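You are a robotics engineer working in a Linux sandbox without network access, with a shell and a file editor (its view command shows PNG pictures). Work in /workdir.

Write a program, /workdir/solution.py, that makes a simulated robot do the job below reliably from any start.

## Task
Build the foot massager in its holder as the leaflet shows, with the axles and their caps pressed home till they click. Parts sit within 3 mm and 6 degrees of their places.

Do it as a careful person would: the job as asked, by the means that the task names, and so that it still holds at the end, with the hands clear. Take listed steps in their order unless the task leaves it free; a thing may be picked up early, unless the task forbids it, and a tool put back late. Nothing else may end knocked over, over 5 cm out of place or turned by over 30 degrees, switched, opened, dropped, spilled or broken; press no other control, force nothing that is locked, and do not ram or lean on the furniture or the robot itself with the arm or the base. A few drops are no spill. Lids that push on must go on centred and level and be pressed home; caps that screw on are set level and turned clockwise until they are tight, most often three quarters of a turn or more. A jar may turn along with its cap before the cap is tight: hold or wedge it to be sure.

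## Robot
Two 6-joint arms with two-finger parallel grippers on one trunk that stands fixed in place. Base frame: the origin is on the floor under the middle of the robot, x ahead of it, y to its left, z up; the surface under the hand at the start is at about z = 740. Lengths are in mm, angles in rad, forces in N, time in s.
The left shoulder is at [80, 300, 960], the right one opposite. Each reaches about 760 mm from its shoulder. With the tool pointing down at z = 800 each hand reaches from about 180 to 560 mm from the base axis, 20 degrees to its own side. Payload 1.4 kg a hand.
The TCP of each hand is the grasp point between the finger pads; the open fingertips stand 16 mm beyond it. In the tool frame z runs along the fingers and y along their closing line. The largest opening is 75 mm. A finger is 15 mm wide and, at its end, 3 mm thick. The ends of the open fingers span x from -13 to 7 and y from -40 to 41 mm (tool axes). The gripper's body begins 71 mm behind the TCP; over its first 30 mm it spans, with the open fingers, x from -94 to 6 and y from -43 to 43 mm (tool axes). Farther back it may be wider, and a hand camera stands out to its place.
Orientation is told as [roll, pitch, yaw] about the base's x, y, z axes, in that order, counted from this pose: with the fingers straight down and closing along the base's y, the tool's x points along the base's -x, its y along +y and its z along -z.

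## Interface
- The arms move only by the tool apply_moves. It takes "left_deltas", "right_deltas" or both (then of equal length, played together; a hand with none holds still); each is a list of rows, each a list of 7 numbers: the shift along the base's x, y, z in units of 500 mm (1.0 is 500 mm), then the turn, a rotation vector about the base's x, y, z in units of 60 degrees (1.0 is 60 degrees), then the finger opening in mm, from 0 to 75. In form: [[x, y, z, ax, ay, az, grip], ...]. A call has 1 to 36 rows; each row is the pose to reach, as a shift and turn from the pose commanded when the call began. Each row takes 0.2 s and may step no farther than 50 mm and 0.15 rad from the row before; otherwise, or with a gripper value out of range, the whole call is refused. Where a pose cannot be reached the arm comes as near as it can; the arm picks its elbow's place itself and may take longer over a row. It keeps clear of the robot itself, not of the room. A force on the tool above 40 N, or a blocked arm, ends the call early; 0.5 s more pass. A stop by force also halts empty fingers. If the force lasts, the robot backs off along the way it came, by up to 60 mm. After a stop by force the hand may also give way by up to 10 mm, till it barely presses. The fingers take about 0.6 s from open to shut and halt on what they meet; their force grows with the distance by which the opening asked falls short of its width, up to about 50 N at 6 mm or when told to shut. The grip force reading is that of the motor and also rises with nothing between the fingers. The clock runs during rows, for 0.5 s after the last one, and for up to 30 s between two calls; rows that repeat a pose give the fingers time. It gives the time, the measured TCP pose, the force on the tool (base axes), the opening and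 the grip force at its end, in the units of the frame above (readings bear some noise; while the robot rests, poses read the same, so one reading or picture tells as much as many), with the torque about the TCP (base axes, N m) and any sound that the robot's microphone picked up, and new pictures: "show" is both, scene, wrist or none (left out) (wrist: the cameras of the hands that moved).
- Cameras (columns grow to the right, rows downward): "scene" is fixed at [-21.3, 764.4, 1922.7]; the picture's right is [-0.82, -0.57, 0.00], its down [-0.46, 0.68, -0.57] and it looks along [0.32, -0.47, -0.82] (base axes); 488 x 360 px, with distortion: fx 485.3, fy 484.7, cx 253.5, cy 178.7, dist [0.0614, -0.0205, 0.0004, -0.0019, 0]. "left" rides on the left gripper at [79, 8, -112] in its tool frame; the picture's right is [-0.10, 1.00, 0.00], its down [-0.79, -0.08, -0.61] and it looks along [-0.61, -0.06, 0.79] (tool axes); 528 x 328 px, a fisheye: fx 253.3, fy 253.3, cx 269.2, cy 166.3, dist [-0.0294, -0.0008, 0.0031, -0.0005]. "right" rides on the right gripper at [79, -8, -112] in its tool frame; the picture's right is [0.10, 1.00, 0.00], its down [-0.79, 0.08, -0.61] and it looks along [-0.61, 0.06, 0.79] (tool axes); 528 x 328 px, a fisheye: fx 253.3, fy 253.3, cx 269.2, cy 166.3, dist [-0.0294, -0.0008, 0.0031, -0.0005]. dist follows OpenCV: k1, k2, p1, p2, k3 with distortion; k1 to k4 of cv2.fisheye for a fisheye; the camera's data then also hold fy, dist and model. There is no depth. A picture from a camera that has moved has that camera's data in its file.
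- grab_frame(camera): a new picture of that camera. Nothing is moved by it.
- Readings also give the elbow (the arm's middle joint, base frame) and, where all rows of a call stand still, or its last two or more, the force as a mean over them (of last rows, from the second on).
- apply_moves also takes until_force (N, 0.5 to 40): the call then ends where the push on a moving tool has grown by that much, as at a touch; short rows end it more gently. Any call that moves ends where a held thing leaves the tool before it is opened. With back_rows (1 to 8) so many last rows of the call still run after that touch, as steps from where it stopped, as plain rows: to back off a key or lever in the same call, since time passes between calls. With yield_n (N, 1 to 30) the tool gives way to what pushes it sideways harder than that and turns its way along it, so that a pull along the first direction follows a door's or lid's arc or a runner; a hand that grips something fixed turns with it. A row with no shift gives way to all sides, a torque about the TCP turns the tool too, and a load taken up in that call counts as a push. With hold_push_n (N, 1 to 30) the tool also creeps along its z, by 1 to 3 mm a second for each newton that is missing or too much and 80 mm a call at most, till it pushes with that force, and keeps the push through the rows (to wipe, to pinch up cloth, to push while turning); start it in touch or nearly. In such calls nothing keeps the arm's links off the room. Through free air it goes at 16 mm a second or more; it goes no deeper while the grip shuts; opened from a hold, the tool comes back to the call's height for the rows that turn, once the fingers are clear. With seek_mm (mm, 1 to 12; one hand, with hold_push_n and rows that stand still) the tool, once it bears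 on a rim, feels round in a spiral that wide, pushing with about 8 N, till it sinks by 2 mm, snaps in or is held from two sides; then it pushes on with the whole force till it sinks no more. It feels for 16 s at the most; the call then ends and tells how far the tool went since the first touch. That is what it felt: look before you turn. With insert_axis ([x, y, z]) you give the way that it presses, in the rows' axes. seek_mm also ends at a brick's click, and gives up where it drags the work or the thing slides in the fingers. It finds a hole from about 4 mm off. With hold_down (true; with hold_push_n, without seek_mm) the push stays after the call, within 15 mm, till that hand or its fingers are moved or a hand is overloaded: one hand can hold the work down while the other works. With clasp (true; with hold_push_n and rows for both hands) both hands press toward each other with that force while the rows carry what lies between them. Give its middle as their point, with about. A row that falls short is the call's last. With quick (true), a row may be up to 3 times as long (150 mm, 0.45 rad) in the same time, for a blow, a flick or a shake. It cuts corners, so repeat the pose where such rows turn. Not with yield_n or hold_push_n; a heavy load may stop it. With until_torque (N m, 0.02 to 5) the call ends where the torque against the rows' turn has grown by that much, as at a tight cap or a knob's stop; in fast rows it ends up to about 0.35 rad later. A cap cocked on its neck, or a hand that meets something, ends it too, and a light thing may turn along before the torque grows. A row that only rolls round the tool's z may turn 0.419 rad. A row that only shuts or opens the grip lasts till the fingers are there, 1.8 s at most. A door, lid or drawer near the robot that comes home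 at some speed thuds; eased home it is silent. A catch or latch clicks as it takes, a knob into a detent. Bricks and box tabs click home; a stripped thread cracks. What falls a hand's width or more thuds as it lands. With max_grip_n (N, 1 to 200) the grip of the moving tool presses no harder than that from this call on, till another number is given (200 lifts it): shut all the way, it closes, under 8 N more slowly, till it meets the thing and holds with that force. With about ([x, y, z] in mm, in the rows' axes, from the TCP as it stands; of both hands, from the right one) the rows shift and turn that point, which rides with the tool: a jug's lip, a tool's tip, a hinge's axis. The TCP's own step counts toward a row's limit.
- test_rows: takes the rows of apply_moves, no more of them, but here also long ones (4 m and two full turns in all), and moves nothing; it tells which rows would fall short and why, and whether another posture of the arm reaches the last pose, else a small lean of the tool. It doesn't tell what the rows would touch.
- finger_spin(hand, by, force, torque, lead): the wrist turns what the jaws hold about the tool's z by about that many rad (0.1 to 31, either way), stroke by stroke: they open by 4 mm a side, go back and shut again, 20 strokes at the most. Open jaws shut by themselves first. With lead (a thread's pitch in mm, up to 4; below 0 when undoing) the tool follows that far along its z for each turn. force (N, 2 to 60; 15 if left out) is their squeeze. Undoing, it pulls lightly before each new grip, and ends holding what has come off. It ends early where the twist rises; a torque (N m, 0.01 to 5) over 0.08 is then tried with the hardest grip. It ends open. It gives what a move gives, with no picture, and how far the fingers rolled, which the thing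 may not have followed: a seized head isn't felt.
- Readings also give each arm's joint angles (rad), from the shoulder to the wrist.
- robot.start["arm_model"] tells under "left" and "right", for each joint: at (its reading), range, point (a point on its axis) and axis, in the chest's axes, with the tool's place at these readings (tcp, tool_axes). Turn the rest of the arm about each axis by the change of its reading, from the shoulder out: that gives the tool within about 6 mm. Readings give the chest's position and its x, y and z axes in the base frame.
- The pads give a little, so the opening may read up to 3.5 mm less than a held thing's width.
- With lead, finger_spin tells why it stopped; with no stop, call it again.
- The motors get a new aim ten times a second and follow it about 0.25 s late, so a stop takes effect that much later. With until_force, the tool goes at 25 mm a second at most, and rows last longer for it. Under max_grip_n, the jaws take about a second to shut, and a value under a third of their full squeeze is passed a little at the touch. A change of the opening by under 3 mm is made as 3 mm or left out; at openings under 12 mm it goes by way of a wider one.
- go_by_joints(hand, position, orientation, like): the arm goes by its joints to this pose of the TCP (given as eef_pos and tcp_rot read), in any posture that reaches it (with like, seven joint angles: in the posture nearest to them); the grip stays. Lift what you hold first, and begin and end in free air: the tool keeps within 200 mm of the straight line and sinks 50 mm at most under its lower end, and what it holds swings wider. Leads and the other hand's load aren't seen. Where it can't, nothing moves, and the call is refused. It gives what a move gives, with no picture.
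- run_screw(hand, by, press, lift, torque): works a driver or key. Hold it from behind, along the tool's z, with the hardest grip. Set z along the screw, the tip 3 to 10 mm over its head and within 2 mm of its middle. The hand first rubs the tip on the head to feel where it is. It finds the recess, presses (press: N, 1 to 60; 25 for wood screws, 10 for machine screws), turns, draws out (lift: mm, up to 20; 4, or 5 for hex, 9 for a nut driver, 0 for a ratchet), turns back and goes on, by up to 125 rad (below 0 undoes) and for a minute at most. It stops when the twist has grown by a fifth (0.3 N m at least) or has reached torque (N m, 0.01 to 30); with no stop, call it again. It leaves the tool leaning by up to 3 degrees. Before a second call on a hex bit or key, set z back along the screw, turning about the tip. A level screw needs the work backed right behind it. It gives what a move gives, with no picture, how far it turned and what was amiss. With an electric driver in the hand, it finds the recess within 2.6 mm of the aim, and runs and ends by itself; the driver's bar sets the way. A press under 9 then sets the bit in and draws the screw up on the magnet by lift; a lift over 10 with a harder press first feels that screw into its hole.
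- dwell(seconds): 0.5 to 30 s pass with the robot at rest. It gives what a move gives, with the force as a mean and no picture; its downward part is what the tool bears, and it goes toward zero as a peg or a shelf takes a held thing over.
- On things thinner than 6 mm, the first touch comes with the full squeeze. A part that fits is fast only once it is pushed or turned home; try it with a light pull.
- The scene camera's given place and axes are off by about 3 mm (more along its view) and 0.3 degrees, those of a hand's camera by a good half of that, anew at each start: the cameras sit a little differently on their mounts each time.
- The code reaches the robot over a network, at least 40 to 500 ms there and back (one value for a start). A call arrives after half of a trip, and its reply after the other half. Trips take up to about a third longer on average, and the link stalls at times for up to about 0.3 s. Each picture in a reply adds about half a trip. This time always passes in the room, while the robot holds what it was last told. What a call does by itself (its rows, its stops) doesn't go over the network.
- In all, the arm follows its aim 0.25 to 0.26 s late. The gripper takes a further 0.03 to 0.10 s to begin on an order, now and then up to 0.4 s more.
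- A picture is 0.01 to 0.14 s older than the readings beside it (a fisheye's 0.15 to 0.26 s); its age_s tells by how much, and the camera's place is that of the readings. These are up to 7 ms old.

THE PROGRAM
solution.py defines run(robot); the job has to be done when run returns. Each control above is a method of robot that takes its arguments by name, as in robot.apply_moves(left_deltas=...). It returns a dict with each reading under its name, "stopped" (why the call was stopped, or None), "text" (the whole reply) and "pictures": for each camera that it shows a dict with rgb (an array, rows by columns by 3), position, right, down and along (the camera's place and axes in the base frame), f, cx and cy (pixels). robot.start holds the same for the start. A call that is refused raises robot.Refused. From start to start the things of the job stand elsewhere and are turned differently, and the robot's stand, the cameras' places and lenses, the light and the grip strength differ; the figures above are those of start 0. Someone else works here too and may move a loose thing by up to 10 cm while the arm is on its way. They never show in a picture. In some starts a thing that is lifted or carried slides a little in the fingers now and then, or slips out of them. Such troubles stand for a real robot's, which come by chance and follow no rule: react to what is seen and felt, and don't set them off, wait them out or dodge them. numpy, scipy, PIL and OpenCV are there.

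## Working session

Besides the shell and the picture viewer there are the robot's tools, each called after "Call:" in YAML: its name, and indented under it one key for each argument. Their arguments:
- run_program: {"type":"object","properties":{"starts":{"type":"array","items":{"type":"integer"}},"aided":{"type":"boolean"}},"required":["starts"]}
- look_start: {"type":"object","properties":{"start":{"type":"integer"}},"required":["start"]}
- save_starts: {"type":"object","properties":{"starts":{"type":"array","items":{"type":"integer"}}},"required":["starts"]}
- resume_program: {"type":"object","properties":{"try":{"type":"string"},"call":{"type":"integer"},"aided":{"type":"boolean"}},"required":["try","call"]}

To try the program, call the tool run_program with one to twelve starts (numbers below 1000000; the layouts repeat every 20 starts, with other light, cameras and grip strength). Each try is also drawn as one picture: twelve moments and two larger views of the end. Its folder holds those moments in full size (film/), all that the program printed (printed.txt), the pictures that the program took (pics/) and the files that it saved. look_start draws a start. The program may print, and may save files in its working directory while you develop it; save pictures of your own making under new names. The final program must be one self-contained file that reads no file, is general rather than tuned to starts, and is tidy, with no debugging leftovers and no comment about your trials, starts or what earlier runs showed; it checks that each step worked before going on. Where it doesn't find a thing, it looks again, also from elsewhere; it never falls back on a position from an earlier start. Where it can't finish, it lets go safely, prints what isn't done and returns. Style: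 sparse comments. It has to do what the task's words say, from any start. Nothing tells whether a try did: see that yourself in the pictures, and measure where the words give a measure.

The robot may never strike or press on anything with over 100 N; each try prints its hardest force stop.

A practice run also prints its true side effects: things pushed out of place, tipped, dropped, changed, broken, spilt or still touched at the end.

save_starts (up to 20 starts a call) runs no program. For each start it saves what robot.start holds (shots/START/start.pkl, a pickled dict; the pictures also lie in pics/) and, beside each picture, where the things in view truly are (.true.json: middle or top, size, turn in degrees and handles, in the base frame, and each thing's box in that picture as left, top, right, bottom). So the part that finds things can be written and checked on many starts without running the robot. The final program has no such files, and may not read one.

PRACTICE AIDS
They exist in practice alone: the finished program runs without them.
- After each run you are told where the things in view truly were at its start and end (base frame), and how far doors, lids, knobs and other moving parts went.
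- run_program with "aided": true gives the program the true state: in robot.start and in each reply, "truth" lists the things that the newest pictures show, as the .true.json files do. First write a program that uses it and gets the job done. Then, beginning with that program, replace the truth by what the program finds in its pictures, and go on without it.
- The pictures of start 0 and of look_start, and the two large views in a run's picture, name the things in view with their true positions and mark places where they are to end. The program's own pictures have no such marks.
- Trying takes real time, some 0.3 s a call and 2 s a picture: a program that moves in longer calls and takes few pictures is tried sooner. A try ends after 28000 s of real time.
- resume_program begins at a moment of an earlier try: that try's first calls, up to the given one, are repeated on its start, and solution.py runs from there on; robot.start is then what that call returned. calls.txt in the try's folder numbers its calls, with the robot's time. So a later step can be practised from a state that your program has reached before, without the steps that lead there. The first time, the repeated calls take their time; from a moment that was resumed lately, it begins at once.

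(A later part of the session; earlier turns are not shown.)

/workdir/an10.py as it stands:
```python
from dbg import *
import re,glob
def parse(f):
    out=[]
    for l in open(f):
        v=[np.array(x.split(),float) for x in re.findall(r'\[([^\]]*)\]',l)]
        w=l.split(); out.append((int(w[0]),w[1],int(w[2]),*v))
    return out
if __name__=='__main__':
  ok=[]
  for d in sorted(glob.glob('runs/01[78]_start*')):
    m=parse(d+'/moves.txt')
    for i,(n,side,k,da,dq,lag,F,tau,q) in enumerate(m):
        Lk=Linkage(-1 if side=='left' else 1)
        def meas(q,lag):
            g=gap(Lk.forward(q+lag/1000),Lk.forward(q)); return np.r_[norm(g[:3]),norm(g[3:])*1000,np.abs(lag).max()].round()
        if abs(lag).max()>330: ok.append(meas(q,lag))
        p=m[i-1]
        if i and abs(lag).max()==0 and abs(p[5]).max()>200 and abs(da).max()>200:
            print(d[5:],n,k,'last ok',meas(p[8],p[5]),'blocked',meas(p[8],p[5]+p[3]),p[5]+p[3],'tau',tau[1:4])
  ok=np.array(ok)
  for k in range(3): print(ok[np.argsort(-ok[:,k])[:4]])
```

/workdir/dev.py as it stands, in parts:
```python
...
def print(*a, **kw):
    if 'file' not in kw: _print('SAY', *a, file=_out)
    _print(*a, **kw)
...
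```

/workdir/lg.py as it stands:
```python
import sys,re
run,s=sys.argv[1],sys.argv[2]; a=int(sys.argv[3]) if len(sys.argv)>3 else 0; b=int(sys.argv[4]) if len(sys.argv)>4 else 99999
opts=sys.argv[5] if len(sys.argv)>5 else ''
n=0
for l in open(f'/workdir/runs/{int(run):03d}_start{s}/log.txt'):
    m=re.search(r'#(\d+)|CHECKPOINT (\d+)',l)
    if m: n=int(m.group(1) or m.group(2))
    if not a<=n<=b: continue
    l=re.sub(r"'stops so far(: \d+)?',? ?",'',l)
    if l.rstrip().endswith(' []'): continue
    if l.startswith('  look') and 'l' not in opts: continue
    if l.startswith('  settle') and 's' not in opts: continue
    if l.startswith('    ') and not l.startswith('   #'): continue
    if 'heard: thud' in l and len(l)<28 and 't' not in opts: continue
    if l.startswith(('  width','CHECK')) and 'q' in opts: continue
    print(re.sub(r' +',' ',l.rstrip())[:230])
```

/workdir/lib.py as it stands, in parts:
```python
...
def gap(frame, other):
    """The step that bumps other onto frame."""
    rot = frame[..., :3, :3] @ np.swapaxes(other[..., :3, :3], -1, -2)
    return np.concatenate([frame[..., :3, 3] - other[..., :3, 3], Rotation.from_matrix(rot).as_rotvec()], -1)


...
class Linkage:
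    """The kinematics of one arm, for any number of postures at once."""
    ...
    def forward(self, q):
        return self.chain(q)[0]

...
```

```bash
cd /workdir; cat src/50_*.py; cat dev.py exp4.py build.py
```

```text
def lever(arm):
    """Carries a step (shift, turn) of a body over to a point of it that lies arm away."""
    out = np.eye(6)
    out[:3, 3:] = np.cross(arm, np.eye(3))
    return out


def search(score, covariance, first=3000):
    """The step with the best score, by rounds of ever narrower draws."""
    draw = np.random.default_rng(1)
    root = np.linalg.cholesky(covariance + 1e-12 * np.eye(len(covariance)))
    steps = np.zeros((1, len(root)))
    for count, scale in ((first, 1.2), (600, 0.35), (400, 0.18), (300, 0.09), (200, 0.05)):
        tries = steps[draw.integers(len(steps), size=count)] + scale * draw.normal(size=(count, len(root)))
        steps = np.vstack([steps, tries])
        worth = score(steps @ root.T) - 0.004 * norm(steps) ** 2
        steps = steps[np.argsort(-worth)[:12]]
    return root @ steps[0], worth.max()


class Thing:
    """A rigid body whose pose is kept relative to its parent: the room, another thing or a hand."""

    def __init__(self, kind, local, parent=None):
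        self.kind, self.local, self.parent = kind, local, parent
        self.index, self.shade, self.support, self.clash = None, 0.0, 0.0, 0.0
        self.seen, self.shown, self.strikes, self.tries = 0, 0, 0, 0
        self.fallen, self.examined = False, False

    @property
    def frame(self):
        return self.parent.frame @ self.local if self.parent else self.local

    @property
    def place(self):
        return self.frame[:3, 3]

    @property
    def gainsaid(self):
        """Whether the last pictures showed the cloth in its place; a glossy face may mirror some."""
        return self.clash > (0.5 if self.support > 0.6 else 0.2)

    def hulls(self):
        frame = self.frame
        return [carry(frame, hull) for hull in self.kind.hulls]

    def nudge(self, step):
        self.local = bump(self.local, step)

    def slope(self, size):
        rows = np.eye(size)[self.index]
        if self.parent:
            base = self.parent.frame
            rows = np.kron(np.eye(2), base[:3, :3]) @ rows + lever(self.place - base[:3, 3]) @ self.parent.slope(size)
        return rows


class Map:
    """The things, the scene camera and the faults of the arms, estimated together from outlines in pictures."""

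    def __init__(self):
        self.bodies, self.things, self.arms, self.doubt = [], [], [], np.zeros((0, 0))
        self.racked, self.stand_heading, self.lost = [-1, 0, 1], 0.0, []

    def add(self, body, spread):
        body.index = len(self.doubt) + np.arange(len(spread))
        self.doubt = np.pad(self.doubt, (0, len(spread)))
        self.loosen(body, spread)
        self.bodies.append(body)
        if getattr(body, "kind", None):
            self.things.append(body)
        return body

    def remove(self, thing):
        children = [other for other in self.things if other.parent is thing]
        if thing.kind is STAND:
            self.racked = [round(axle.local[0, 3] / STAND_PITCH) for axle in children]
            self.stand_heading = heading(thing.frame)
        for child in children:
            self.remove(child)
        keep = np.setdiff1d(np.arange(len(self.doubt)), thing.index)
        self.doubt = self.doubt[np.ix_(keep, keep)]
        self.bodies.remove(thing)
        self.things.remove(thing)
        for body in self.bodies:
            body.index = np.searchsorted(keep, body.index)

    def lose(self, part):
        """Takes a part off the map that may now lie anywhere and any way up."""
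        self.remove(part)
        self.lost.append(part.kind)

    def loosen(self, body, spread):
        """Adds doubt about a body: a spread for each of its numbers, or rows of numbers that vary together."""
        modes = np.diag(spread) if np.ndim(spread) == 1 else spread
        self.doubt[np.ix_(body.index, body.index)] += modes.T @ modes

    def fade(self, index, share):
        self.doubt[index] *= share
        self.doubt[:, index] *= share

    def put(self, thing, parent, local, spread):
        thing.parent, thing.local = parent, local
        self.fade(thing.index, 0)
        self.loosen(thing, spread)

    def hand_over(self, thing, parent):
        size, frame = len(self.doubt), thing.frame
        before = thing.slope(size)
        thing.parent, thing.local = parent, inverse(parent.frame) @ frame if parent else frame
        after = thing.slope(size)
        own = after[:, thing.index].copy()
        after[:, thing.index] = 0
        change = np.eye(size)
        change[thing.index] = own.T @ (before - after)
        self.doubt = change @ self.doubt @ change.T

    def of(self, family):
        return [thing for thing in self.things if thing.kind.family == family]

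    def relative(self, body, other):
        """How the pose of body as seen from other depends on the estimate."""
        size = len(self.doubt)
        return body.slope(size) - lever(body.frame[:3, 3] - other.frame[:3, 3]) @ other.slope(size)

    def nudge(self, step):
        for body in self.bodies:
            body.nudge(step[body.index])

    def stage(self, view):
        """Draws what the view should show: how many bodies cover each pixel, and where the robot hides them."""
        view.frame = view.mount.frame @ view.offset
        view.things = [thing for thing in self.things if view.covers(thing.hulls()[0])]
        view.crowd, view.robot = np.zeros(view.shape, np.uint8), view.shelf()
        for thing in view.things:
            for hull in thing.hulls() if thing.kind is not LEAFLET else ():
                layer = np.zeros(view.shape, np.uint8)
                view.paint(layer, hull, 1)
                view.crowd += layer
        for arm in self.arms:
            for hull in arm.hulls(arm is view.mount):
                if view.covers(hull):
                    view.paint(view.robot, hull, 1, grow=2)

    def contour(self, view, thing):
        """Points of the thing's outline and holes that are open to view, and their outward directions; also in pixels."""
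        frame, held = thing.frame, thing.parent is view.mount
        parts = [(hull, thing.kind.colour) for hull in thing.hulls()]
        if unit(view.eye - thing.place) @ frame[:3, 2] > 0.35:
            parts += [(carry(frame, hole), "hole") for hole in thing.kind.holes]
        for hull, look in parts:
            points, outward = outline(hull, view.eye, (1.5 if look == "hole" else 3.0) / view.focal[0])
            pixels = view.project(points)
            normals = unit(view.project(points + 0.1 * outward) - pixels)
            inner, outer = pixels - 2 * normals, pixels + 2.5 * normals
            clear = view.pick(view.valid, inner) & view.pick(view.valid, outer) > 0
            clear &= held | (view.pick(view.robot, pixels) == 0)
            if look == "hole":
                clear &= held | (view.pick(view.crowd, pixels) <= len(thing.kind.hulls))
                clear &= np.ptp(pixels, axis=0).max() > 6
            else:
                clear &= (view.pick(view.crowd, outer) == 0) & (view.pick(view.crowd, inner) <= 1)
            if clear.sum() > 3:
                yield look, points[clear], outward[clear], pixels[clear], normals[clear]

    def vagueness(self, mount):
        """How the pose of a camera's mount beside the holder depends on the estimate, and its covariance."""
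        holders = self.of("holder")
        rows = self.relative(mount, holders[0]) if holders else mount.slope(len(self.doubt))
        return rows, rows @ self.doubt @ rows.T

    def probes(self, view, things):
        """Points just inside and just outside the open outlines, more of them where these bend."""
        pairs = [np.zeros((2, 0, 3))]
        for thing in things:
            margin = min(0.02 * norm(thing.place - view.eye), thing.kind.block[1] / 2)
            for look, points, outward, _, normals in self.contour(view, thing):
                way = np.cumsum(0.1 + np.minimum(norm(normals - np.roll(normals, 1, 0)), 0.8))
                some = np.searchsorted(way, np.linspace(0, way[-1], max(int(way[-1] / 0.6), 12)))
                if look in ("wood", "red"):
                    pairs.append([points[some] + side * margin * outward[some] for side in (-1, 1)])
        return np.concatenate(pairs, 1)

    def register(self, views, body, spread):
        """Searches for a hand or a thing that is too far off for outlines to be traced; gives rows and their step."""
        hand, tests = body in self.arms, []
        for view in views:
            self.stage(view)
            image = view.wood.astype(np.float32) - view.blue - view.white
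            things = [thing for thing in view.things
                      if (view.mount is body and thing.parent not in self.arms if hand else thing is body)]
            if things and not hand:
                own = np.zeros(view.shape, np.uint8)
                view.paint(own, body.hulls()[0], 1)
                image = 2 * view.red - np.abs(image) if body.kind is CAP else image * (view.crowd <= own)
            pairs = self.probes(view, things)
            pairs = pairs[:, np.any(view.pick(image, view.project(pairs)) != 0, 0)]
            if pairs.shape[1] > 4:
                tests.append((view, cv2.GaussianBlur(image.astype(np.float32), (0, 0), 2.5), pairs[:, ::pairs.shape[1] // 150 + 1]))

        def score(steps):
            moved = (body.frame @ inverse(bump(body.frame, steps)) if hand
                     else body.parent.frame @ bump(body.local, steps) @ inverse(body.frame))
            worth = 0
            for view, image, pairs in tests:
                within, beside = (view.pick(image, view.project(carry(moved, points))) for points in pairs)
                worth += (np.minimum(within, 0) + np.maximum(within, 0) * np.maximum(-beside, 0) * 2).mean(1)
            return worth

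        if not tests:
            return None
        rows = self.vagueness(body)[0] if hand else np.eye(len(self.doubt))[body.index]
        before = self.doubt.copy()
        self.loosen(body, spread)
        step, worth = search(score, rows @ self.doubt @ rows.T)
        if worth > score(np.zeros((1, 6)))[0] + 0.35:
            return rows, step
        self.doubt = before

    def trace(self, view, thing, doubt, slack):
        """The offsets of the thing's edges in the view from where they are expected, and their slopes."""
        rows = self.relative(thing, view.mount)
        vague = rows @ doubt @ rows.T
        slopes, offsets, count = [], [], 0
        for look, points, outward, pixels, normals in self.contour(view, thing):
            pull = outward * norm(view.project(points + 0.1 * outward) - pixels)[:, None] * 10
            slope = np.c_[pull, np.cross(points - thing.place, pull)]
            reach = min(2.5 * np.sqrt(np.einsum("ni,ij,nj->n", slope, vague, slope).mean()) + slack, 14)
            offset, found = view.edges(pixels, normals, reach if thing.seen else min(reach, slack + 2), look)
            slopes.append(np.c_[slope, np.eye(2)[int(look == "hole")] + 0 * pixels][found])
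            offsets.append(offset[found])
            count += len(found)
        return (rows, np.vstack(slopes), np.concatenate(offsets), count) if count else None

    def fit(self, views, only=None, astray=()):
        """Fits the estimate to the views; astray names bodies that may be far off, each with how far."""
        def gain(doubt, rows):
            return doubt @ rows.T @ inverse(rows @ doubt @ rows.T + np.diag(np.repeat([0.04, 1e-6], 3)))

        size = len(self.doubt)
        total, leads = np.zeros(size), []
        for rows, step in filter(None, (self.register(views, body, spread) for body, spread in astray)):
            step = gain(self.doubt, rows) @ step
            self.nudge(step)
            total += step
            leads.append(rows)
        prior = doubt = self.doubt
        for rows in leads:
            doubt = doubt - 0.9 * gain(doubt, rows) @ rows @ doubt
        for slack in (3.0, 3.0, 2.2, 1.8):
            traces = []
            for view in views:
                self.stage(view)
                traces += [(view, thing, self.trace(view, thing, doubt, slack))
                           for thing in view.things if not only or thing in only]
            traces = [(view, thing, *found) for view, thing, found in traces if found]
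            step = np.zeros(size)
            for scale in (2 * slack, slack, slack / 2, slack / 3):
                info, pull = np.zeros((size, size)), np.zeros(size)
                for view, thing, rows, slope, offset, _ in traces:
                    if len(offset) < 4:
                        continue
                    weight = 4 / (1 + ((offset - slope[:, :6] @ (rows @ step)) / scale) ** 2) ** 2
                    a, b = slope.T * weight @ slope, slope.T * weight @ offset
                    pixel = norm(thing.place - view.eye) / view.focal[0]
                    shift = np.hypot(0.12, 0.2 * pixel)
                    flaws = np.r_[np.full(3, shift), np.full(3, shift / max(thing.kind.block)), 0.4, 0.5]
                    share = np.eye(8) - a @ inverse(a + np.diag(flaws ** -2.0))
                    used = np.flatnonzero(rows.any(0))
                    info[np.ix_(used, used)] += rows[:, used].T @ (share @ a)[:6, :6] @ rows[:, used]
                    pull += rows.T @ (share @ b)[:6]
                doubt = np.linalg.solve(np.eye(size) + prior @ info, prior)
                step = doubt @ (pull + info @ total) - total
            self.nudge(step)
            total += step
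        self.doubt = (doubt + doubt.T) / 2
        for thing in only or self.things:
            thing.support, thing.clash, thing.shown = 0.0, 0.0, 0
        for view, thing, rows, slope, offset, count in traces:
            close = np.sum(np.abs(offset - slope[:, :6] @ (rows @ step)) < 1.3)
            thing.support, thing.shown = max(thing.support, close / max(count, 12)), max(thing.shown, count)
        for view in views:
            self.stage(view)
            for thing in view.things:
                if not only or thing in only:
                    self.judge(view, thing)

    @staticmethod
    def bare(view, thing, margin):
        """The share of the thing's outline, taken margin pixels inside, at which the view shows the table cloth."""
        hull = thing.hulls()[0]
        if not view.covers(hull):
            return None
        points, outward = outline(hull, view.eye, 3.0 / view.focal[0])
        pixel = norm(thing.place - view.eye) / view.focal[0]
        inner = view.project(points - min(max(margin * pixel, thing.kind.grooves), thing.kind.block[1]) * outward)
        clear = view.pick(view.valid, inner) > 0
        if thing.parent is not view.mount:
            clear &= view.pick(view.robot, inner) == 0
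        return view.pick(view.blue, inner[clear]).mean() if clear.sum() >= max(6, 0.3 * len(clear)) else None

    @staticmethod
    def vacant(view, thing):
        """Whether the view lacks the thing's outline and shows cloth or paper in much of its place."""
        hull = thing.hulls()[0]
        inner = view.project(hull.mean(0) + 0.75 * (outline(hull, view.eye, 0.01)[0] - hull.mean(0)))
< truncated lines 307-373 >
...w.crowd, np.ones((3, 3), np.uint8))
        for leaflet in self.of("leaflet"):
            view.paint(known, leaflet.hulls()[0], 1)
        for colour, own in (("wood", view.wood & ~view.red), ("red", view.red)):
            free = (cv2.dilate(own.astype(np.uint8), np.ones((3, 3), np.uint8)) > 0) & ~view.blue & (known == 0)
            count, labels = cv2.connectedComponents(cv2.morphologyEx(free.astype(np.uint8), cv2.MORPH_OPEN, np.ones((3, 3))))
            for label in range(1, count):
                pixels = np.argwhere(labels == label)[:, ::-1]
                spots = view.on_plane(pixels, TABLE + 12)
                near = (spots[:, 0] > 140) & (spots[:, 0] < 760) & (np.abs(spots[:, 1]) < 760)
                near &= unit(view.eye - spots)[:, 2] > 0.45
                for kind, rests in patterns if near.sum() > 8 else ():
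                    if kind.colour == colour:
                        yield from self.match(view, kind, rests, pixels[near], spots[near].mean(0), free)

    @staticmethod
    def match(view, kind, rests, pixels, spot, free):
        """Slides the outline of the kind, in each of its resting poses, over a patch of pixels."""
        middle = kind.hulls[0].mean(0)
        for rest in rests:
            centre = carry(rest, middle)
            frame = shifted(rest, np.r_[spot[:2] - centre[:2], TABLE])
            points, outward = outline(carry(frame, kind.hulls[0]), view.eye, 0.004)
            rim = view.project(points)
            area = cv2.contourArea(rim.astype(np.float32))
            if len(pixels) < 0.2 * area:
                return
            some = np.linspace(0, len(rim), 32, endpoint=False).astype(int)
            normals = unit(view.project(points + 0.1 * outward) - rim)[some]
            rim = rim[some] - view.project(carry(frame, middle))
            margin = min(max(1.6, 0.08 * np.sqrt(area)), 0.2 * norm(rim).min() + 1)
            tries = pixels[(pixels % max(int(margin / 1.4), 1) == 0).all(1)]
            inner, outer, core = (tries[:, None] + ring for ring in (rim - margin * normals, rim + margin * normals, rim / 2))
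            worth = (view.pick(free, inner) * (0.35 + 0.65 * view.pick(view.blue, outer)) - 0.3 * view.pick(free, outer)
                     - view.pick(view.blue, inner) - view.pick(view.blue, core)).mean(1)
            while len(worth) and worth.max() > 0.5:
                best = tries[worth.argmax()]
                at = view.on_plane(best, TABLE + centre[2])
                yield worth.max() + 0.5 * (kind.block[0] > 50), kind, shifted(rest, np.r_[at[:2] - centre[:2], TABLE])
                worth[norm(tries - best) < 0.6 * np.sqrt(area)] = 0

    def find_leaflet(self, view, holder):
        """Looks behind the holder for the white foot and sides of the leaflet on the cloth."""
        foot, side = np.linspace(-200, 200, 15), np.linspace(10, 90, 5)
        inner = carry(LEAFLET_SLOPE, np.vstack([grid((7,), foot, (0,)), grid(side, (-205, 205), (0,))]))
        outer = np.vstack([grid((-8,), foot, (0,)), carry(LEAFLET_SLOPE, grid(side, (-220, 220), (0,)))])
        guess = np.array([holder.place[0] + 220, holder.place[1] + 60, 0])
        white, blue = (cv2.GaussianBlur(mask.astype(np.float32), (0, 0), 1.2) for mask in (view.white, view.blue))

        def score(steps):
            within, beside = (view.project(carry(standing(*(guess + steps).T), points)) for points in (inner, outer))
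            return (view.pick(white, within) * (0.3 + 0.7 * view.pick(blue, beside)) - view.pick(blue, within)).mean(1)

        step, worth = search(score, np.diag([25.0, 70.0, 0.09]) ** 2, 8000)
        if worth > 0.55:
            self.add(Thing(LEAFLET, standing(*(guess + step)) @ LEAFLET_SLOPE), [6, 10, 0.5, 0.002, 0.01, 0.02])
# ---- development aids (never part of the final program)
import pickle, time
np.set_printoptions(precision=2, suppress=True, linewidth=200)
_out = open('log.txt', 'w', buffering=1)
def log(*a): print(*a, file=_out)
def overlay(M, view, k=2):
    M.stage(view)
    im = cv2.resize(np.clip(view.rgb[..., ::-1], 0, 255).astype(np.uint8), None, fx=k, fy=k, interpolation=cv2.INTER_CUBIC)
    for t in view.things:
        c = (0, 255, 0) if t.kind in (RIBBED, END) else (255, 255, 0) if t.kind in (KNOBBED, RAIL) else (255, 0, 255)
        if t.clash > .15: c = (0, 0, 255)
        for h in t.hulls() + [carry(t.frame, h) for h in t.kind.holes]:
            p = view.project(outline(h, view.eye, 0.005)[0])
            for a in np.rint(((p + .5) * k - .5) * 8).astype(np.int32)[::2]: cv2.circle(im, tuple(map(int, a)), 4, c, -1, cv2.LINE_AA, 3)
    return im
CAP_CALLS, CAP_WALL = 1100, 4200
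class Spy:
    def __init__(s, robot):
        s.r, s.start, s.Refused, s.n, s.last = robot, robot.start, robot.Refused, 0, robot.start
    def __getattr__(s, name):
        def call(**kw):
            if s.n > CAP_CALLS or time.time() - T0 > CAP_WALL: raise RuntimeError('ABORT')
            o = getattr(s.r, name)(**kw); s.n += 1
            if name != 'grab_frame': s.last = o
            if 'truth' in o: s.truth = o['truth']
            extra = [l for l in o['text'].split('\n') if l and not l.startswith(('left_', 'right_', 'clock', 'chest', 'left joints', 'right joints', 'stops so'))] if name != 'grab_frame' else []
            extra += [k for k in o if not k.startswith(('left', 'right', 'clock', 'chest', 'text', 'stopped', 'pictures', 'truth', 'heard', 'stops so'))] if name != 'grab_frame' else []
            if extra or o.get('stopped'): log('   #%d' % s.n, extra)
            return o
        return call
_measure = Rig.measure
def measure(self, *mounts, **kw):
    t0 = time.process_time()
    before = [m.frame.copy() for m in mounts]
    views = _measure(self, *mounts, **kw)
    for v, b in zip(views, before):
        name = getattr(v.mount, 'side', 'scene')
        cv2.imwrite('o%03d_%s.jpg' % (self.robot.n, name), overlay(self.map, v), [cv2.IMWRITE_JPEG_QUALITY, 85])
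        g = gap(v.mount.frame, b); load = getattr(v.mount, 'load', None)
        log('  look #%d %s moved %s %.2fdeg sup %s %s %.1fs' % (self.robot.n, name, g[:3].round(1), np.degrees(norm(g[3:])),
              ''.join('%d' % min(9, t.support * 10) for t in v.things), '' if not load else 'load %s %s %.2f' % (load.local[:3, 3].round(1), (load.local[:3, 2] * 57).round(1), load.support), time.process_time() - t0))
    return views
Rig.measure = measure
_look = Rig.look
def look(self, mount):
    old = set(self.map.things)
    views = _look(self, mount)
    text = ''.join(' +%s%s%s' % (t.kind.name[:3], t.place[:2].round(), '%s%.2f' % (t.frame[:3, 2], t.support) if t.fallen else '') for t in self.map.things if t not in old) + ''.join(' -%s%s' % (t.kind.name[:3], t.place[:2].round()) for t in old if t not in self.map.things)
    if text: log('  MAP #%d' % self.robot.n, text if len(text) < 200 else len(self.map.things))
    return views
Rig.look = look

_settle = Rig.settle
def settle(self, arm, goal, point, slack, *more):
    n = self.robot.n; miss = lambda: (lever(arm.frame[:3, :3] @ point) @ gap(goal, arm.frame)) * [1, 1, 1, 57, 57, 57]
    m0 = miss(); ok = _settle(self, arm, goal, point, slack, *more)
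    log('  settle #%d' % self.robot.n, ok, self.robot.n - n, 'calls', m0.round(1), '->', miss().round(1))
    return ok
Rig.settle = settle

_send = Rig.send
TRACE = []
def send(self, arm, aims, *a, **kw):
    q0, a0 = arm.q.copy(), arm.aim.copy()
    try: return _send(self, arm, aims, *a, **kw)
    finally:
        print(self.robot.n, arm.side, len(aims), 'daim', ((arm.aim - a0) * 1000).round(1), 'dq', ((arm.q - q0) * 1000).round(1), 'lag', ((arm.aim - arm.q) * 1000).round(), 'F', arm.force, 'tau', tau(self, arm), 'q', arm.q, file=_moves)
_moves = open('moves.txt', 'w', buffering=1)
Rig.send = send

def tau(job, arm):
    o = job.robot.last
    return -arm.jacobian(arm.q).T @ np.r_[np.array(o.get(arm.side + '_mean force', o[arm.side + '_force'])) / 1000, o[arm.side + '_moment']]

T0 = time.time()
KINDS = dict(RIBBED=RIBBED, KNOBBED=KNOBBED, END=END, RAIL=RAIL, CAP=CAP, AXLE=AXLE, HOLDER=HOLDER, STAND=STAND, LEAFLET=LEAFLET)
def checkpoint(job):
    log('CHECKPOINT', job.robot.n, 'clock', job.robot.last['clock'], 'wall %.0f cpu %.0f' % (time.time() - T0, time.process_time()))
    def enc(o):
        if isinstance(o, Kind): return ('kind', [k for k, v in KINDS.items() if v is o][0])
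        if isinstance(o, Spy): return ('robot',)
        if type(o).__name__ in ('Job', 'Map', 'Arm', 'Thing', 'Seat', 'Planner'):
            if id(o) not in table: table[id(o)] = None; table[id(o)] = (type(o).__name__, {k: enc(v) for k, v in vars(o).items()})
            return ('obj', id(o))
        if isinstance(o, list): return ('list', [enc(v) for v in o])
        return ('raw', o)
    table = {}; root = enc(job)
    pickle.dump((root, table, job.robot.n), open('state%04d.pkl' % job.robot.n, 'wb'))
def restore(path, robot):
    root, table, n = pickle.load(open(path, 'rb') if isinstance(path, str) else path)
    objs = {k: object.__new__(globals()[c]) for k, (c, _) in table.items()}
    def dec(e): return KINDS[e[1]] if e[0] == 'kind' else robot if e[0] == 'robot' else objs[e[1]] if e[0] == 'obj' else [dec(v) for v in e[1]] if e[0] == 'list' else e[1]
    for k, (c, v) in table.items(): vars(objs[k]).update({a: dec(b) for a, b in v.items()})
    if robot: robot.n = n
    for o in objs.values():
        for a, b in {'Thing': dict(fallen=False, examined=False), 'Map': dict(lost=[]), 'Job': dict(slips=0, sought=0),
                     'Seat': dict(misses=0, hover=60.0 if getattr(o, 'kind', 0) is AXLE else 30.0)}.get(type(o).__name__, {}).items(): vars(o).setdefault(a, b)
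    return dec(root)

def wrap(cls, name, after=None, before=None):
    inner = getattr(cls, name)
    def outer(self, *a, **kw):
        if before: before(self, *a)
        out = inner(self, *a, **kw)
        if after: after(self, out, *a)
        return out
    setattr(cls, name, outer)
wrap(Job, 'advance', before=lambda j, seat: checkpoint(j))
wrap(Job, 'set_aside', before=lambda j, part: (checkpoint(j), log('ASIDE', part.kind.name, part.place.round())))
wrap(Job, 'take', lambda j, o, arm, *a: log('  width', arm.width, 'in hand', arm.load.local[:3, 3], arm.load.local[:3, 2], round(arm.load.support, 2)))
wrap(Planner, 'fetch', lambda p, o, parts, seat, *a: log('PLAN #%d' % p.rig.robot.n, seat, o[0].side, o[1].place.round(), o[2][:3, 2]))
wrap(Planner, 'deliver', lambda p, o, arm, *a: o[0] == 'fit' or log('RELAY', o[0], o[0] == 'leave' and (o[1] @ arm.load.local)[:3, 3].round()))
wrap(Planner, 'meeting', lambda p, o, arm, *a: log('MEET', o[0][:3, 3].round(), o[0][:3, 2], o[1][:3, 3].round(), o[1][:3, 2]))
wrap(Job, 'survey', lambda j, o: log('SURVEY #%d' % j.robot.n, {f: len(j.map.of(f)) for f in [*STOCK, 'leaflet']}, sum(t.kind is RIBBED for t in j.map.things)))
Job.off = lambda j, arm, seat: carry(inverse(j.mouth(seat)), arm.load.place).round(1)
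Job.offp = lambda j, arm, seat: carry(inverse(j.mouth(seat, True)), arm.load.place)[:2].round(1)
wrap(Job, 'dip', lambda j, o, arm, seat, *a: log('  dipped #%d' % j.robot.n, j.off(arm, seat), j.offp(arm, seat), 'F', arm.force))
wrap(Job, 'true_up', lambda j, o, arm, seat: j.robot.n > j.n0 and log('  trued #%d' % j.robot.n, j.robot.n - j.n0, j.offp(arm, seat), 'F', arm.force), before=lambda j, *a: setattr(j, 'n0', j.robot.n))
wrap(Planner, 'take_over', lambda p, o, part: log('TAKEOVER', o[1].side, o[0][:3, 2]))
wrap(Job, 'attach', before=lambda j, arm, seat, eyes: setattr(Job, 'seat', seat))
wrap(Job, 'press', lambda j, o, arm, *a: log('  pressed #%d' % j.robot.n, o, arm.might(arm.q[None]), j.off(arm, j.seat), j.offp(arm, j.seat), lean(arm.load.frame).round(1), 'F', arm.force))
wrap(Job, 'inspect', lambda j, o, step: log('  seated', *[str(j.offset(s).round(1)) + '%.1f' % s.part.support for s in step if s.part], '' if step[0].kind is AXLE else 'tips ' + ' '.join(str(j.offset(s)[:2].round(1)) for s in j.steps[0])))
wrap(Job, 'redo', before=lambda j, seat: log('REDO #%d' % j.robot.n, seat, j.offset(seat).round(1)))
wrap(Map, 'register', lambda M, o, views, body, spread: o and log('  registered', getattr(body, 'side', 'thing'), o[1][:3].round(1), np.degrees(o[1][3:]).round(1)))
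_print = print
def print(*a, **kw):
    if 'file' not in kw: _print('SAY', *a, file=_out)
    _print(*a, **kw)
PULSES = open('pulses.txt', 'w', buffering=1)
def _pulse(arm, o, step): arm.lastpulse = (arm.q.copy(), arm.aim - arm.q, o[1] - arm.q)
wrap(Arm, 'pulse', _pulse)
wrap(Arm, 'learn', before=lambda arm, step, went: _print(arm.sign, *np.r_[np.concatenate(arm.lastpulse), step, went, arm.drag(arm.q), arm.weight(arm.q)].round(5), file=PULSES))
SHADE = open('shade.txt', 'w', buffering=1)
def _judge(M, o, view, thing):
    if thing.kind.family in SHADES and not thing.parent and (M.bare(view, thing, 2.5) or 0) < 0.15 and unit(view.eye - thing.place)[2] > 0.6:
        points, outward = outline(thing.hulls()[0], view.eye, 2.0 / view.focal[0])
        top = thing.hulls()[0].mean(0); top[2] = 2 * top[2] - TABLE
        inner, outer = view.project(top + (points - top) * [0.55, 0.55, 0]), view.project(points + 12 * outward)
        clear = (view.pick(view.blue | ~view.valid, inner, 1) == 0) & (view.pick(view.robot, inner) == 0) & (view.pick(view.crowd, inner) == 1)
        cl = view.pick(view.blue, outer) > 0
        if clear.sum() > 5 and cl.sum() > 5:
            own = [np.percentile(view.pick(view.rgb[..., k], inner)[clear], 60) for k in range(3)]
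            cloth = [np.percentile(view.pick(view.rgb[..., k], outer)[cl], 70) for k in range(3)]
            _print(id(thing), thing.kind.family, getattr(view.mount, 'side', 'scene'), *thing.place[:2].round(), round(norm(view.eye - thing.place)), *np.round(own + cloth), *np.median(view.rgb[view.blue], 0).round(), file=SHADE)
wrap(Map, 'judge', _judge)
def run(robot):
    import traceback
    job = restore(STATE, Spy(robot)) if 'STATE' in globals() else Job(Spy(robot))
    try:
        try: job.build(); print('DONE')
        except Trouble as e: log(traceback.format_exc()); print('FAILED', e)
        job.withdraw()
    except Exception as e:
        log(traceback.format_exc()); print('FAILED', e)
    log('END wall %.0f cpu %.0f' % (time.time() - T0, time.process_time()))
import glob,sys,base64,zlib
def source(upto='99'):
    return '\n\n\n'.join(open(f).read().strip('\n') for f in sorted(glob.glob('/workdir/src/*.py')) if f.split('/')[-1][:2]<=upto)+'\n'
if __name__=='__main__':
    s=source()
    for extra in sys.argv[1:]:
        if extra.endswith('.pkl'): s+='\n\nimport base64,zlib,io\nSTATE=io.BytesIO(zlib.decompress(base64.b64decode(%r)))\n'%base64.b64encode(zlib.compress(open(extra,'rb').read()))
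        else: s+='\n\n'+open(extra).read()
    open('/workdir/solution.py','w').write(s)
    compile(s,'solution.py','exec')
    open('/workdir/lib.py','w').write(source())
    print(len(s.split('\n')),'lines')
```

```bash
cd /workdir; sed -n 305,376p src/50_*.py; python3 lg.py 28 36 585 640 | grep -v registered | cut -c1-220 | head -70
```

```text
        hull = thing.hulls()[0]
        inner = view.project(hull.mean(0) + 0.75 * (outline(hull, view.eye, 0.01)[0] - hull.mean(0)))
        return thing.support < 0.25 and view.pick(view.blue | view.white & ~view.wood, inner).mean() > 0.4

    def judge(self, view, thing):
        """Notes how far the picture gainsays the thing, and whether it is of light or dark wood."""
        bare = self.bare(view, thing, 2.5)
        if bare is None:
            return
        thing.clash = max(thing.clash, bare)
        thing.seen += thing.support > 0.4
        from_above = not thing.parent and not thing.fallen and unit(view.eye - thing.place)[2] > 0.6
        if thing.kind.family in SHADES and from_above and bare < 0.15:
            points, outward = outline(thing.hulls()[0], view.eye, 2.0 / view.focal[0])
            top = thing.hulls()[0].mean(0)
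            top[2] = 2 * top[2] - TABLE
            face = top + (points - top) * [0.55, 0.55, 0]
            inner, outer = view.project(face), view.project(points + 12 * outward)
            clear = (view.pick(view.blue | ~view.valid, inner, 1) == 0) & (view.pick(view.robot, inner) == 0)
            own = inner[clear & (view.pick(view.crowd, inner) == 1)]
            cloth = view.pick(view.light, outer)[view.pick(view.blue, outer) > 0]
            if len(own) > 5 and len(cloth) > 5:
                red, green, blue = (np.percentile(view.pick(plane, own), 60) for plane in cv2.split(view.rgb))
                hue = (green - blue) / max(red - blue, 5)
                light = np.log(((red + green + blue) / 3 + 1) ** 2 / np.percentile(cloth, 70) / view.cloth)
                thing.shade += np.clip((hue - 0.52) / 0.1 + (light - 0.15) / 0.8, -1.5, 1.5)
                thing.kind = SHADES[thing.kind.family][int(thing.shade > 0)]

    @staticmethod
    def fringe(view, thing):
        """The share of the thing's outline that borders on wood which nothing accounts for."""
        points, outward = outline(thing.hulls()[0], view.eye, 2.0 / view.focal[0])
        outer = view.project(points + 3.5 * norm(thing.place - view.eye) / view.focal[0] * outward)
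        return np.mean(view.pick(view.wood & (cv2.dilate(view.crowd, np.ones((3, 3))) == 0) & (view.robot == 0), outer))

    def detect(self, view):
        """Adds what lies on the table in the view and is not known yet."""
        self.stage(view)
        added = []
        for _, kind, frame in sorted(self.sightings(view), key=lambda sighting: -sighting[0]):
            if kind is STAND and np.cos(heading(frame) - self.stand_heading) < 0:
                frame = frame @ standing(0, 0, np.pi, 0)
            thing = Thing(kind, frame)
            middle = kind.hulls[0].mean(0)
            core = carry(frame, middle + (kind.hulls[0][::3] - middle) * [[[0.2]], [[0.5]], [[0.8]]]).reshape(-1, 3)
            if (len(self.of(kind.family)) >= STOCK[kind.family] + SURPLUS * (kind not in FITTINGS)
                    or np.mean(view.pick(view.crowd | view.robot * (kind is not HOLDER), view.project(core)) > 0) > 0.5
                    or any(block_distance(carry(inverse(other.frame), core), other.kind.block).min() < 0
                           for other in self.things if other.parent not in self.arms)
                    or (self.bare(view, thing, 5) or 0) > 0.5):
                continue
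            added.append(self.add(thing, [60, 60, 0.15, 0.002, 0.002, 0.2]))
            for k in self.racked if kind is STAND else ():
                self.add(Thing(AXLE, pose([k * STAND_PITCH, 0, 8]), thing), [0.7, 0.7, 0.2, 0.015, 0.015, 0])
            self.stage(view)
        if added:
            self.fit([view], [thing for thing in self.things if thing in added or thing.parent in added])
        for thing in added:
            lost = [kind for kind in self.lost if kind.family == thing.kind.family]
            if thing.support < 0.3 or self.fringe(view, thing) > 0.25:
                self.remove(thing)
            elif lost:
                thing.kind, thing.fallen = thing.kind if thing.kind in lost else lost[0], True
                self.lost.remove(thing.kind)

    def sightings(self, view):
        patterns = [(kind, rests) for kind, rests in UPRIGHT if not (kind in FITTINGS and self.of(kind.family))]
        patterns += [(kind, rests) for kind, rests in TOPPLED if kind.family in {lost.family for lost in self.lost}]
        known = cv2.dilate(view.crowd, np.ones((3, 3), np.uint8))
        for leaflet in self.of("leaflet"):
            view.paint(known, leaflet.hulls()[0], 1)
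        for colour, own in (("wood", view.wood & ~view.red), ("red", view.red)):
 dipped #587 [ -0.4 0.1 -17.7] [-0.5 0.3] F [-2.8 -0.8 -1.2]
 seated [0.3 1.2 0.1]0.9 tips [0.9 1. ] [0.9 2.3] [-0.3 0.5]
CHECKPOINT 593 clock 1180.4 wall 1394 cpu 113
PLAN #594 the cap at 201 mm over hole 3 left [ 252. -182. 740.] [-0.07 -0.64 -0.77]
 #597 ['stopped in row 5 (left hand): the force on the tool passed its limit at 40 N (the readings are from after the stop); the commanded pose is now the measured one']
SAY Trying again: the left arm was stopped (stopped in row 5 (left hand): the force on the tool passed its limit at 40 N (the readings are from after the stop); the commanded pose is now the measured one).
CHECKPOINT 599 clock 1192.7 wall 1404 cpu 115
PLAN #600 the cap at 201 mm over hole 3 right [ 436. -167. 740.] [ 0.49 -0.09 -0.87]
SAY Trying again: the cap is not between the fingers.
CHECKPOINT 625 clock 1245.9 wall 1443 cpu 117
 MAP #626 +cap[ 429. -176.] -cap[ 436. -167.]
PLAN #626 the cap at 201 mm over hole 3 right [ 429. -176. 740.] [ 0.29 0.5 -0.82]
```

```bash
cd /workdir; python3 mv.py 28 36 590 625 | cut -c1-260; cat mv.py lg.py
```

```text
590 r 19 dq [-1011  -526   437   398   649   845] lag [  1 -21  12  20  26  18] dTCP [-344.7 -213.    10.8] F [ 3.4 -0.9  3.2]
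591 l 14 dq [  418   502  -712   105   380 -1298] lag [ 10  28 -31  26  25 -18] dTCP [  17.5 -151.1   71. ] F [-1.6  4.1 -3.3]
592 l 1 dq [-1 -1  0 -2  2 -4] lag [ 1  1  0  2 -2  4] dTCP [0.8 0.6 0.7] F [ 0.6 -1.   1.3]
595 l 12 dq [ 184  785 -323 -113 -660 -874] lag [  6  21 -19 -28 -21 -15] dTCP [-150.3  -83.7 -257.1] F [-2.6  5.   0.1]
597 l 4 dq [ -3  61  32 -77   2  10] lag [0 0 0 0 0 0] dTCP [ -1.7   7.4 -31.8] F [-1.2  2.   5.1]
599 l 7 dq [ -4 -84 -25 111  -2  -1] lag [ -7 -40 -18  31  -1  -1] dTCP [ 0.9  2.4 37.7] F [ 0.5  0.3 -2.8]
601 l 29 dq [-1570  -771   -59  1226   337   436] lag [ -1 -18   7  29  19  20] dTCP [-513.4  265.   188.8] F [4.1 1.4 2.3]
602 r 14 dq [  867   487   515 -1307   279   497] lag [15  3 24 11 43 39] dTCP [ -94.9  316.7 -206.2] F [ 0.8 -0.4  2.2]
604 r 3 dq [  -3   95   34 -122    2  -47] lag [16 13 24 -8 27 18] dTCP [ -4.4  -5.5 -34.6] F [-3.5 -0.6 10.2]
606 r 5 dq [ -9  -2   0  -9 -24 -35] lag [  9 -12  16   9  12  29] dTCP [ 2.2 -0.4  1.2] F [-2.   1.   1.3]
607 r 5 dq [ -3  -2   7 -15   0  -2] lag [ 11 -10   9  15  12  22] dTCP [ 1.  -1.   0.2] F [-2.6 -0.1  2.4]
608 r 5 dq [-2  0  0  0 -4 -5] lag [ 9 -6  0 20 12 21] dTCP [ 0.  -0.4 -0.1] F [-2.8  0.1  2.8]
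609 r 5 dq [-5  0 -2  0  0 -5] lag [13 -6  2 20 11 24] dTCP [ 1.1 -1.8  0.2] F [-2.6  0.   1. ]
610 r 5 dq [-4  0  0  2  2  0] lag [14 -5  0 18  9 20] dTCP [ 0.3 -1.9 -0.1] F [-2.3  0.2  0.2]
611 r 5 dq [-2  0  0  1  0  0] lag [14 -5  0 18  9 20] dTCP [ 0.2 -0.8  0. ] F [-2.8 -1.3  0.6]
612 r 5 dq [-1  2 -1  0  0 -2] lag [14 -6  1 18  9 22] dTCP [ 0.3 -0.6 -0.4] F [-1.8 -1.2  1. ]
613 r 5 dq [-2  0  0  0 -2 -3] lag [15 -5  0 18 11 23] dTCP [ 0.2 -0.7  0. ] F [-2.2 -0.7  1.1]
614 r 5 dq [-2  0  0  0  2  0] lag [15 -5  0 17  8 20] dTCP [ 0.4 -0.9  0.1] F [-1.5 -0.9  0.2]
615 r 5 dq [-2  0  0  0 -2  0] lag [15 -5  0 17 10 20] dTCP [ 0.2 -0.4 -0. ] F [-1.5 -0.6  1.1]
616 r 5 dq [-1  0 -2  0  0 -4] lag [16 -5  1 17 10 24] dTCP [ 0.7 -0.5  0.2] F [-2.4  0.3  1.2]
617 r 5 dq [-2  0  0  0  0 -5] lag [16 -4  0 17  9 25] dTCP [ 0.3 -1.  -0. ] F [-4.1 -0.7  1.2]
618 r 5 dq [-2  0  0  0 -1 -2] lag [15 -4  0 16  9 22] dTCP [ 0.3 -0.5  0.1] F [-2.3 -0.4  0.3]
619 r 5 dq [ 0  0 -1  3  0  0] lag [14 -4  1 13  8 20] dTCP [-0.1 -0.2 -0.1] F [-3.3 -1.5  1.1]
620 r 1 dq [ 0  0  0  0  1 -2] lag [13 -4  2 13  8 22] dTCP [0.3 0.1 0.3] F [-3.9 -1.5  1.5]
621 r 1 dq [ 0  0 -2  0  0  0] lag [14 -4  3 13  8 22] dTCP [0.5 0.1 0.3] F [-4.  -1.   0.4]
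622 r 4 dq [-26 -84 -38 110  -8 -22] lag [ 11 -47  -8  47   6  20] dTCP [ 6.8 -8.5 33.5] F [ 0.4  0.7 -2.5]
623 r 6 dq [-24 -70 -66 138  -7 -19] lag [  9 -54  -3  37   5  16] dTCP [ 4.7 -8.9 34.6] F [-0.8  0.4 -3.2]
624 r 4 dq [ 6 -1  3  3  2  1] lag [ 24 -54  29  34  21  36] dTCP [-2.3  1.3 -1. ] F [ 4.6  0.7 -1.6]
625 r 3 dq [ 3 -1  1 -1  0  0] lag [ 22 -53  28  35  21  36] dTCP [-0.4  0.9  0.2] F [ 4.   0.6 -1.4]
import sys
from an10 import *
m=parse(f'runs/{int(sys.argv[1]):03d}_start{sys.argv[2]}/moves.txt')
for n,side,k,da,dq,lag,F,tau,q in m:
    if int(sys.argv[3])<=n<=int(sys.argv[4]):
        Lk=Linkage(-1 if side=='left' else 1); f=Lk.forward(q)
        print(n,side[0],k,'dq',dq.round().astype(int),'lag',lag.astype(int),'dTCP',(Lk.jacobian(q)@dq/1000)[:3].round(1),'F',F)
import sys,re
run,s=sys.argv[1],sys.argv[2]; a=int(sys.argv[3]) if len(sys.argv)>3 else 0; b=int(sys.argv[4]) if len(sys.argv)>4 else 99999
opts=sys.argv[5] if len(sys.argv)>5 else ''
n=0
for l in open(f'/workdir/runs/{int(run):03d}_start{s}/log.txt'):
    m=re.search(r'#(\d+)|CHECKPOINT (\d+)',l)
    if m: n=int(m.group(1) or m.group(2))
    if not a<=n<=b: continue
    l=re.sub(r"'stops so far(: \d+)?',? ?",'',l)
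    if l.rstrip().endswith(' []'): continue
    if l.startswith('  look') and 'l' not in opts: continue
    if l.startswith('  settle') and 's' not in opts: continue
    if l.startswith('    ') and not l.startswith('   #'): continue
    if 'heard: thud' in l and len(l)<28 and 't' not in opts: continue
    if l.startswith(('  width','CHECK')) and 'q' in opts: continue
    print(re.sub(r' +',' ',l.rstrip())[:230])
```

```bash
cd /workdir; python3 build.py dev.py exp4.py; cat > t13.py <<'E'
from an10 import *
m=parse('runs/028_start36/moves.txt')
for n,side,k,da,dq,lag,F,tau,q in m:
    if side=='right' and n in (590,610,611,612,613,614,615,616) or (side=='right' and 625<n<700 and k==5):
        Lk=Linkage(1); g=gap(Lk.forward(q+lag/1000),Lk.forward(q))
        print(n,g[:3].round(1),(g[3:]*1000).round())
E
python3 t13.py | head -30; sed -n 595,602p runs/028_start36/calls.txt | cut -c1-250; ls runs/028_start36 | head -5; ls runs/028_start36 | grep -v '^o\|^state'
```

```text
2246 lines
590 [-9.4  0.9  1.8] [-14.  19. -23.]
610 [-4.2  3.6  0.5] [-1.  8. -7.]
611 [-4.2  3.7  0.5] [-1.  8. -7.]
612 [-4.4  3.7  0.6] [ 0.  8. -9.]
613 [-4.2  3.9  0.5] [ -1.   8. -10.]
614 [-4.2  4.3  0.6] [ 0.  8. -6.]
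615 [-4.1  4.   0.6] [-1.  7. -7.]
616 [-4.6  4.3  0.4] [ 1.  8. -9.]
631 [-7.   1.7 -2.2] [ -5.   8. -11.]
632 [-5.7  0.8 -0.5] [ -2.   5. -14.]
633 [-5.7  0.9 -1.4] [ -6.   2. -13.]
634 [-5.4  0.6 -1. ] [ -4.   4. -12.]
635 [-7.4 -0.2 -2.6] [ -5.   7. -13.]
636 [-6.2  0.3 -2. ] [ -2.   6. -15.]
637 [-6.1 -0.1 -1.9] [ -3.   4. -14.]
638 [-7.4  0.3 -2.8] [ -4.   8. -14.]
639 [-6.6  0.2 -2.3] [ -3.   9. -17.]
640 [-6.9  0.2 -1.8] [ -3.   7. -14.]
641 [-6.   0.  -2.4] [ -4.   9. -18.]
642 [-5.9  0.6 -1.7] [ -4.   6. -14.]
643 [-5.5 -0.2 -1.7] [ -2.   3. -14.]
644 [-6.8 -0.1 -1.3] [ -3.   8. -15.]
652 [-10.8   2.8  -0.7] [ 16.  -2. -22.]
656 [-4.3  1.6 -0.9] [ -5.  -1. -10.]
657 [-7.6  2.4 -1.9] [  3.  13. -13.]
658 [-8.5  2.2 -2.3] [  3.  13. -12.]
659 [-8.6  1.3 -1.9] [  1.  13. -12.]
660 [-9.5  1.3 -3.4] [  3.  19. -12.]
661 [-9.5  1.  -2.4] [  3.  17. -13.]
662 [-8.6  1.5 -2.3] [  3.  11. -10.]
595 1186.5 s apply_moves
596 1186.8 s grab_frame
597 1189.1 s apply_moves
598 1190.2 s go_by_joints
599 1192.7 s apply_moves
600 1193.0 s grab_frame
601 1201.5 s apply_moves
602 1205.5 s apply_moves
calls.txt
film
film.png
log.txt
moves.txt
calls.txt
film
film.png
log.txt
moves.txt
pics
printed.txt
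pulses.txt
shade.txt
solution.py
```

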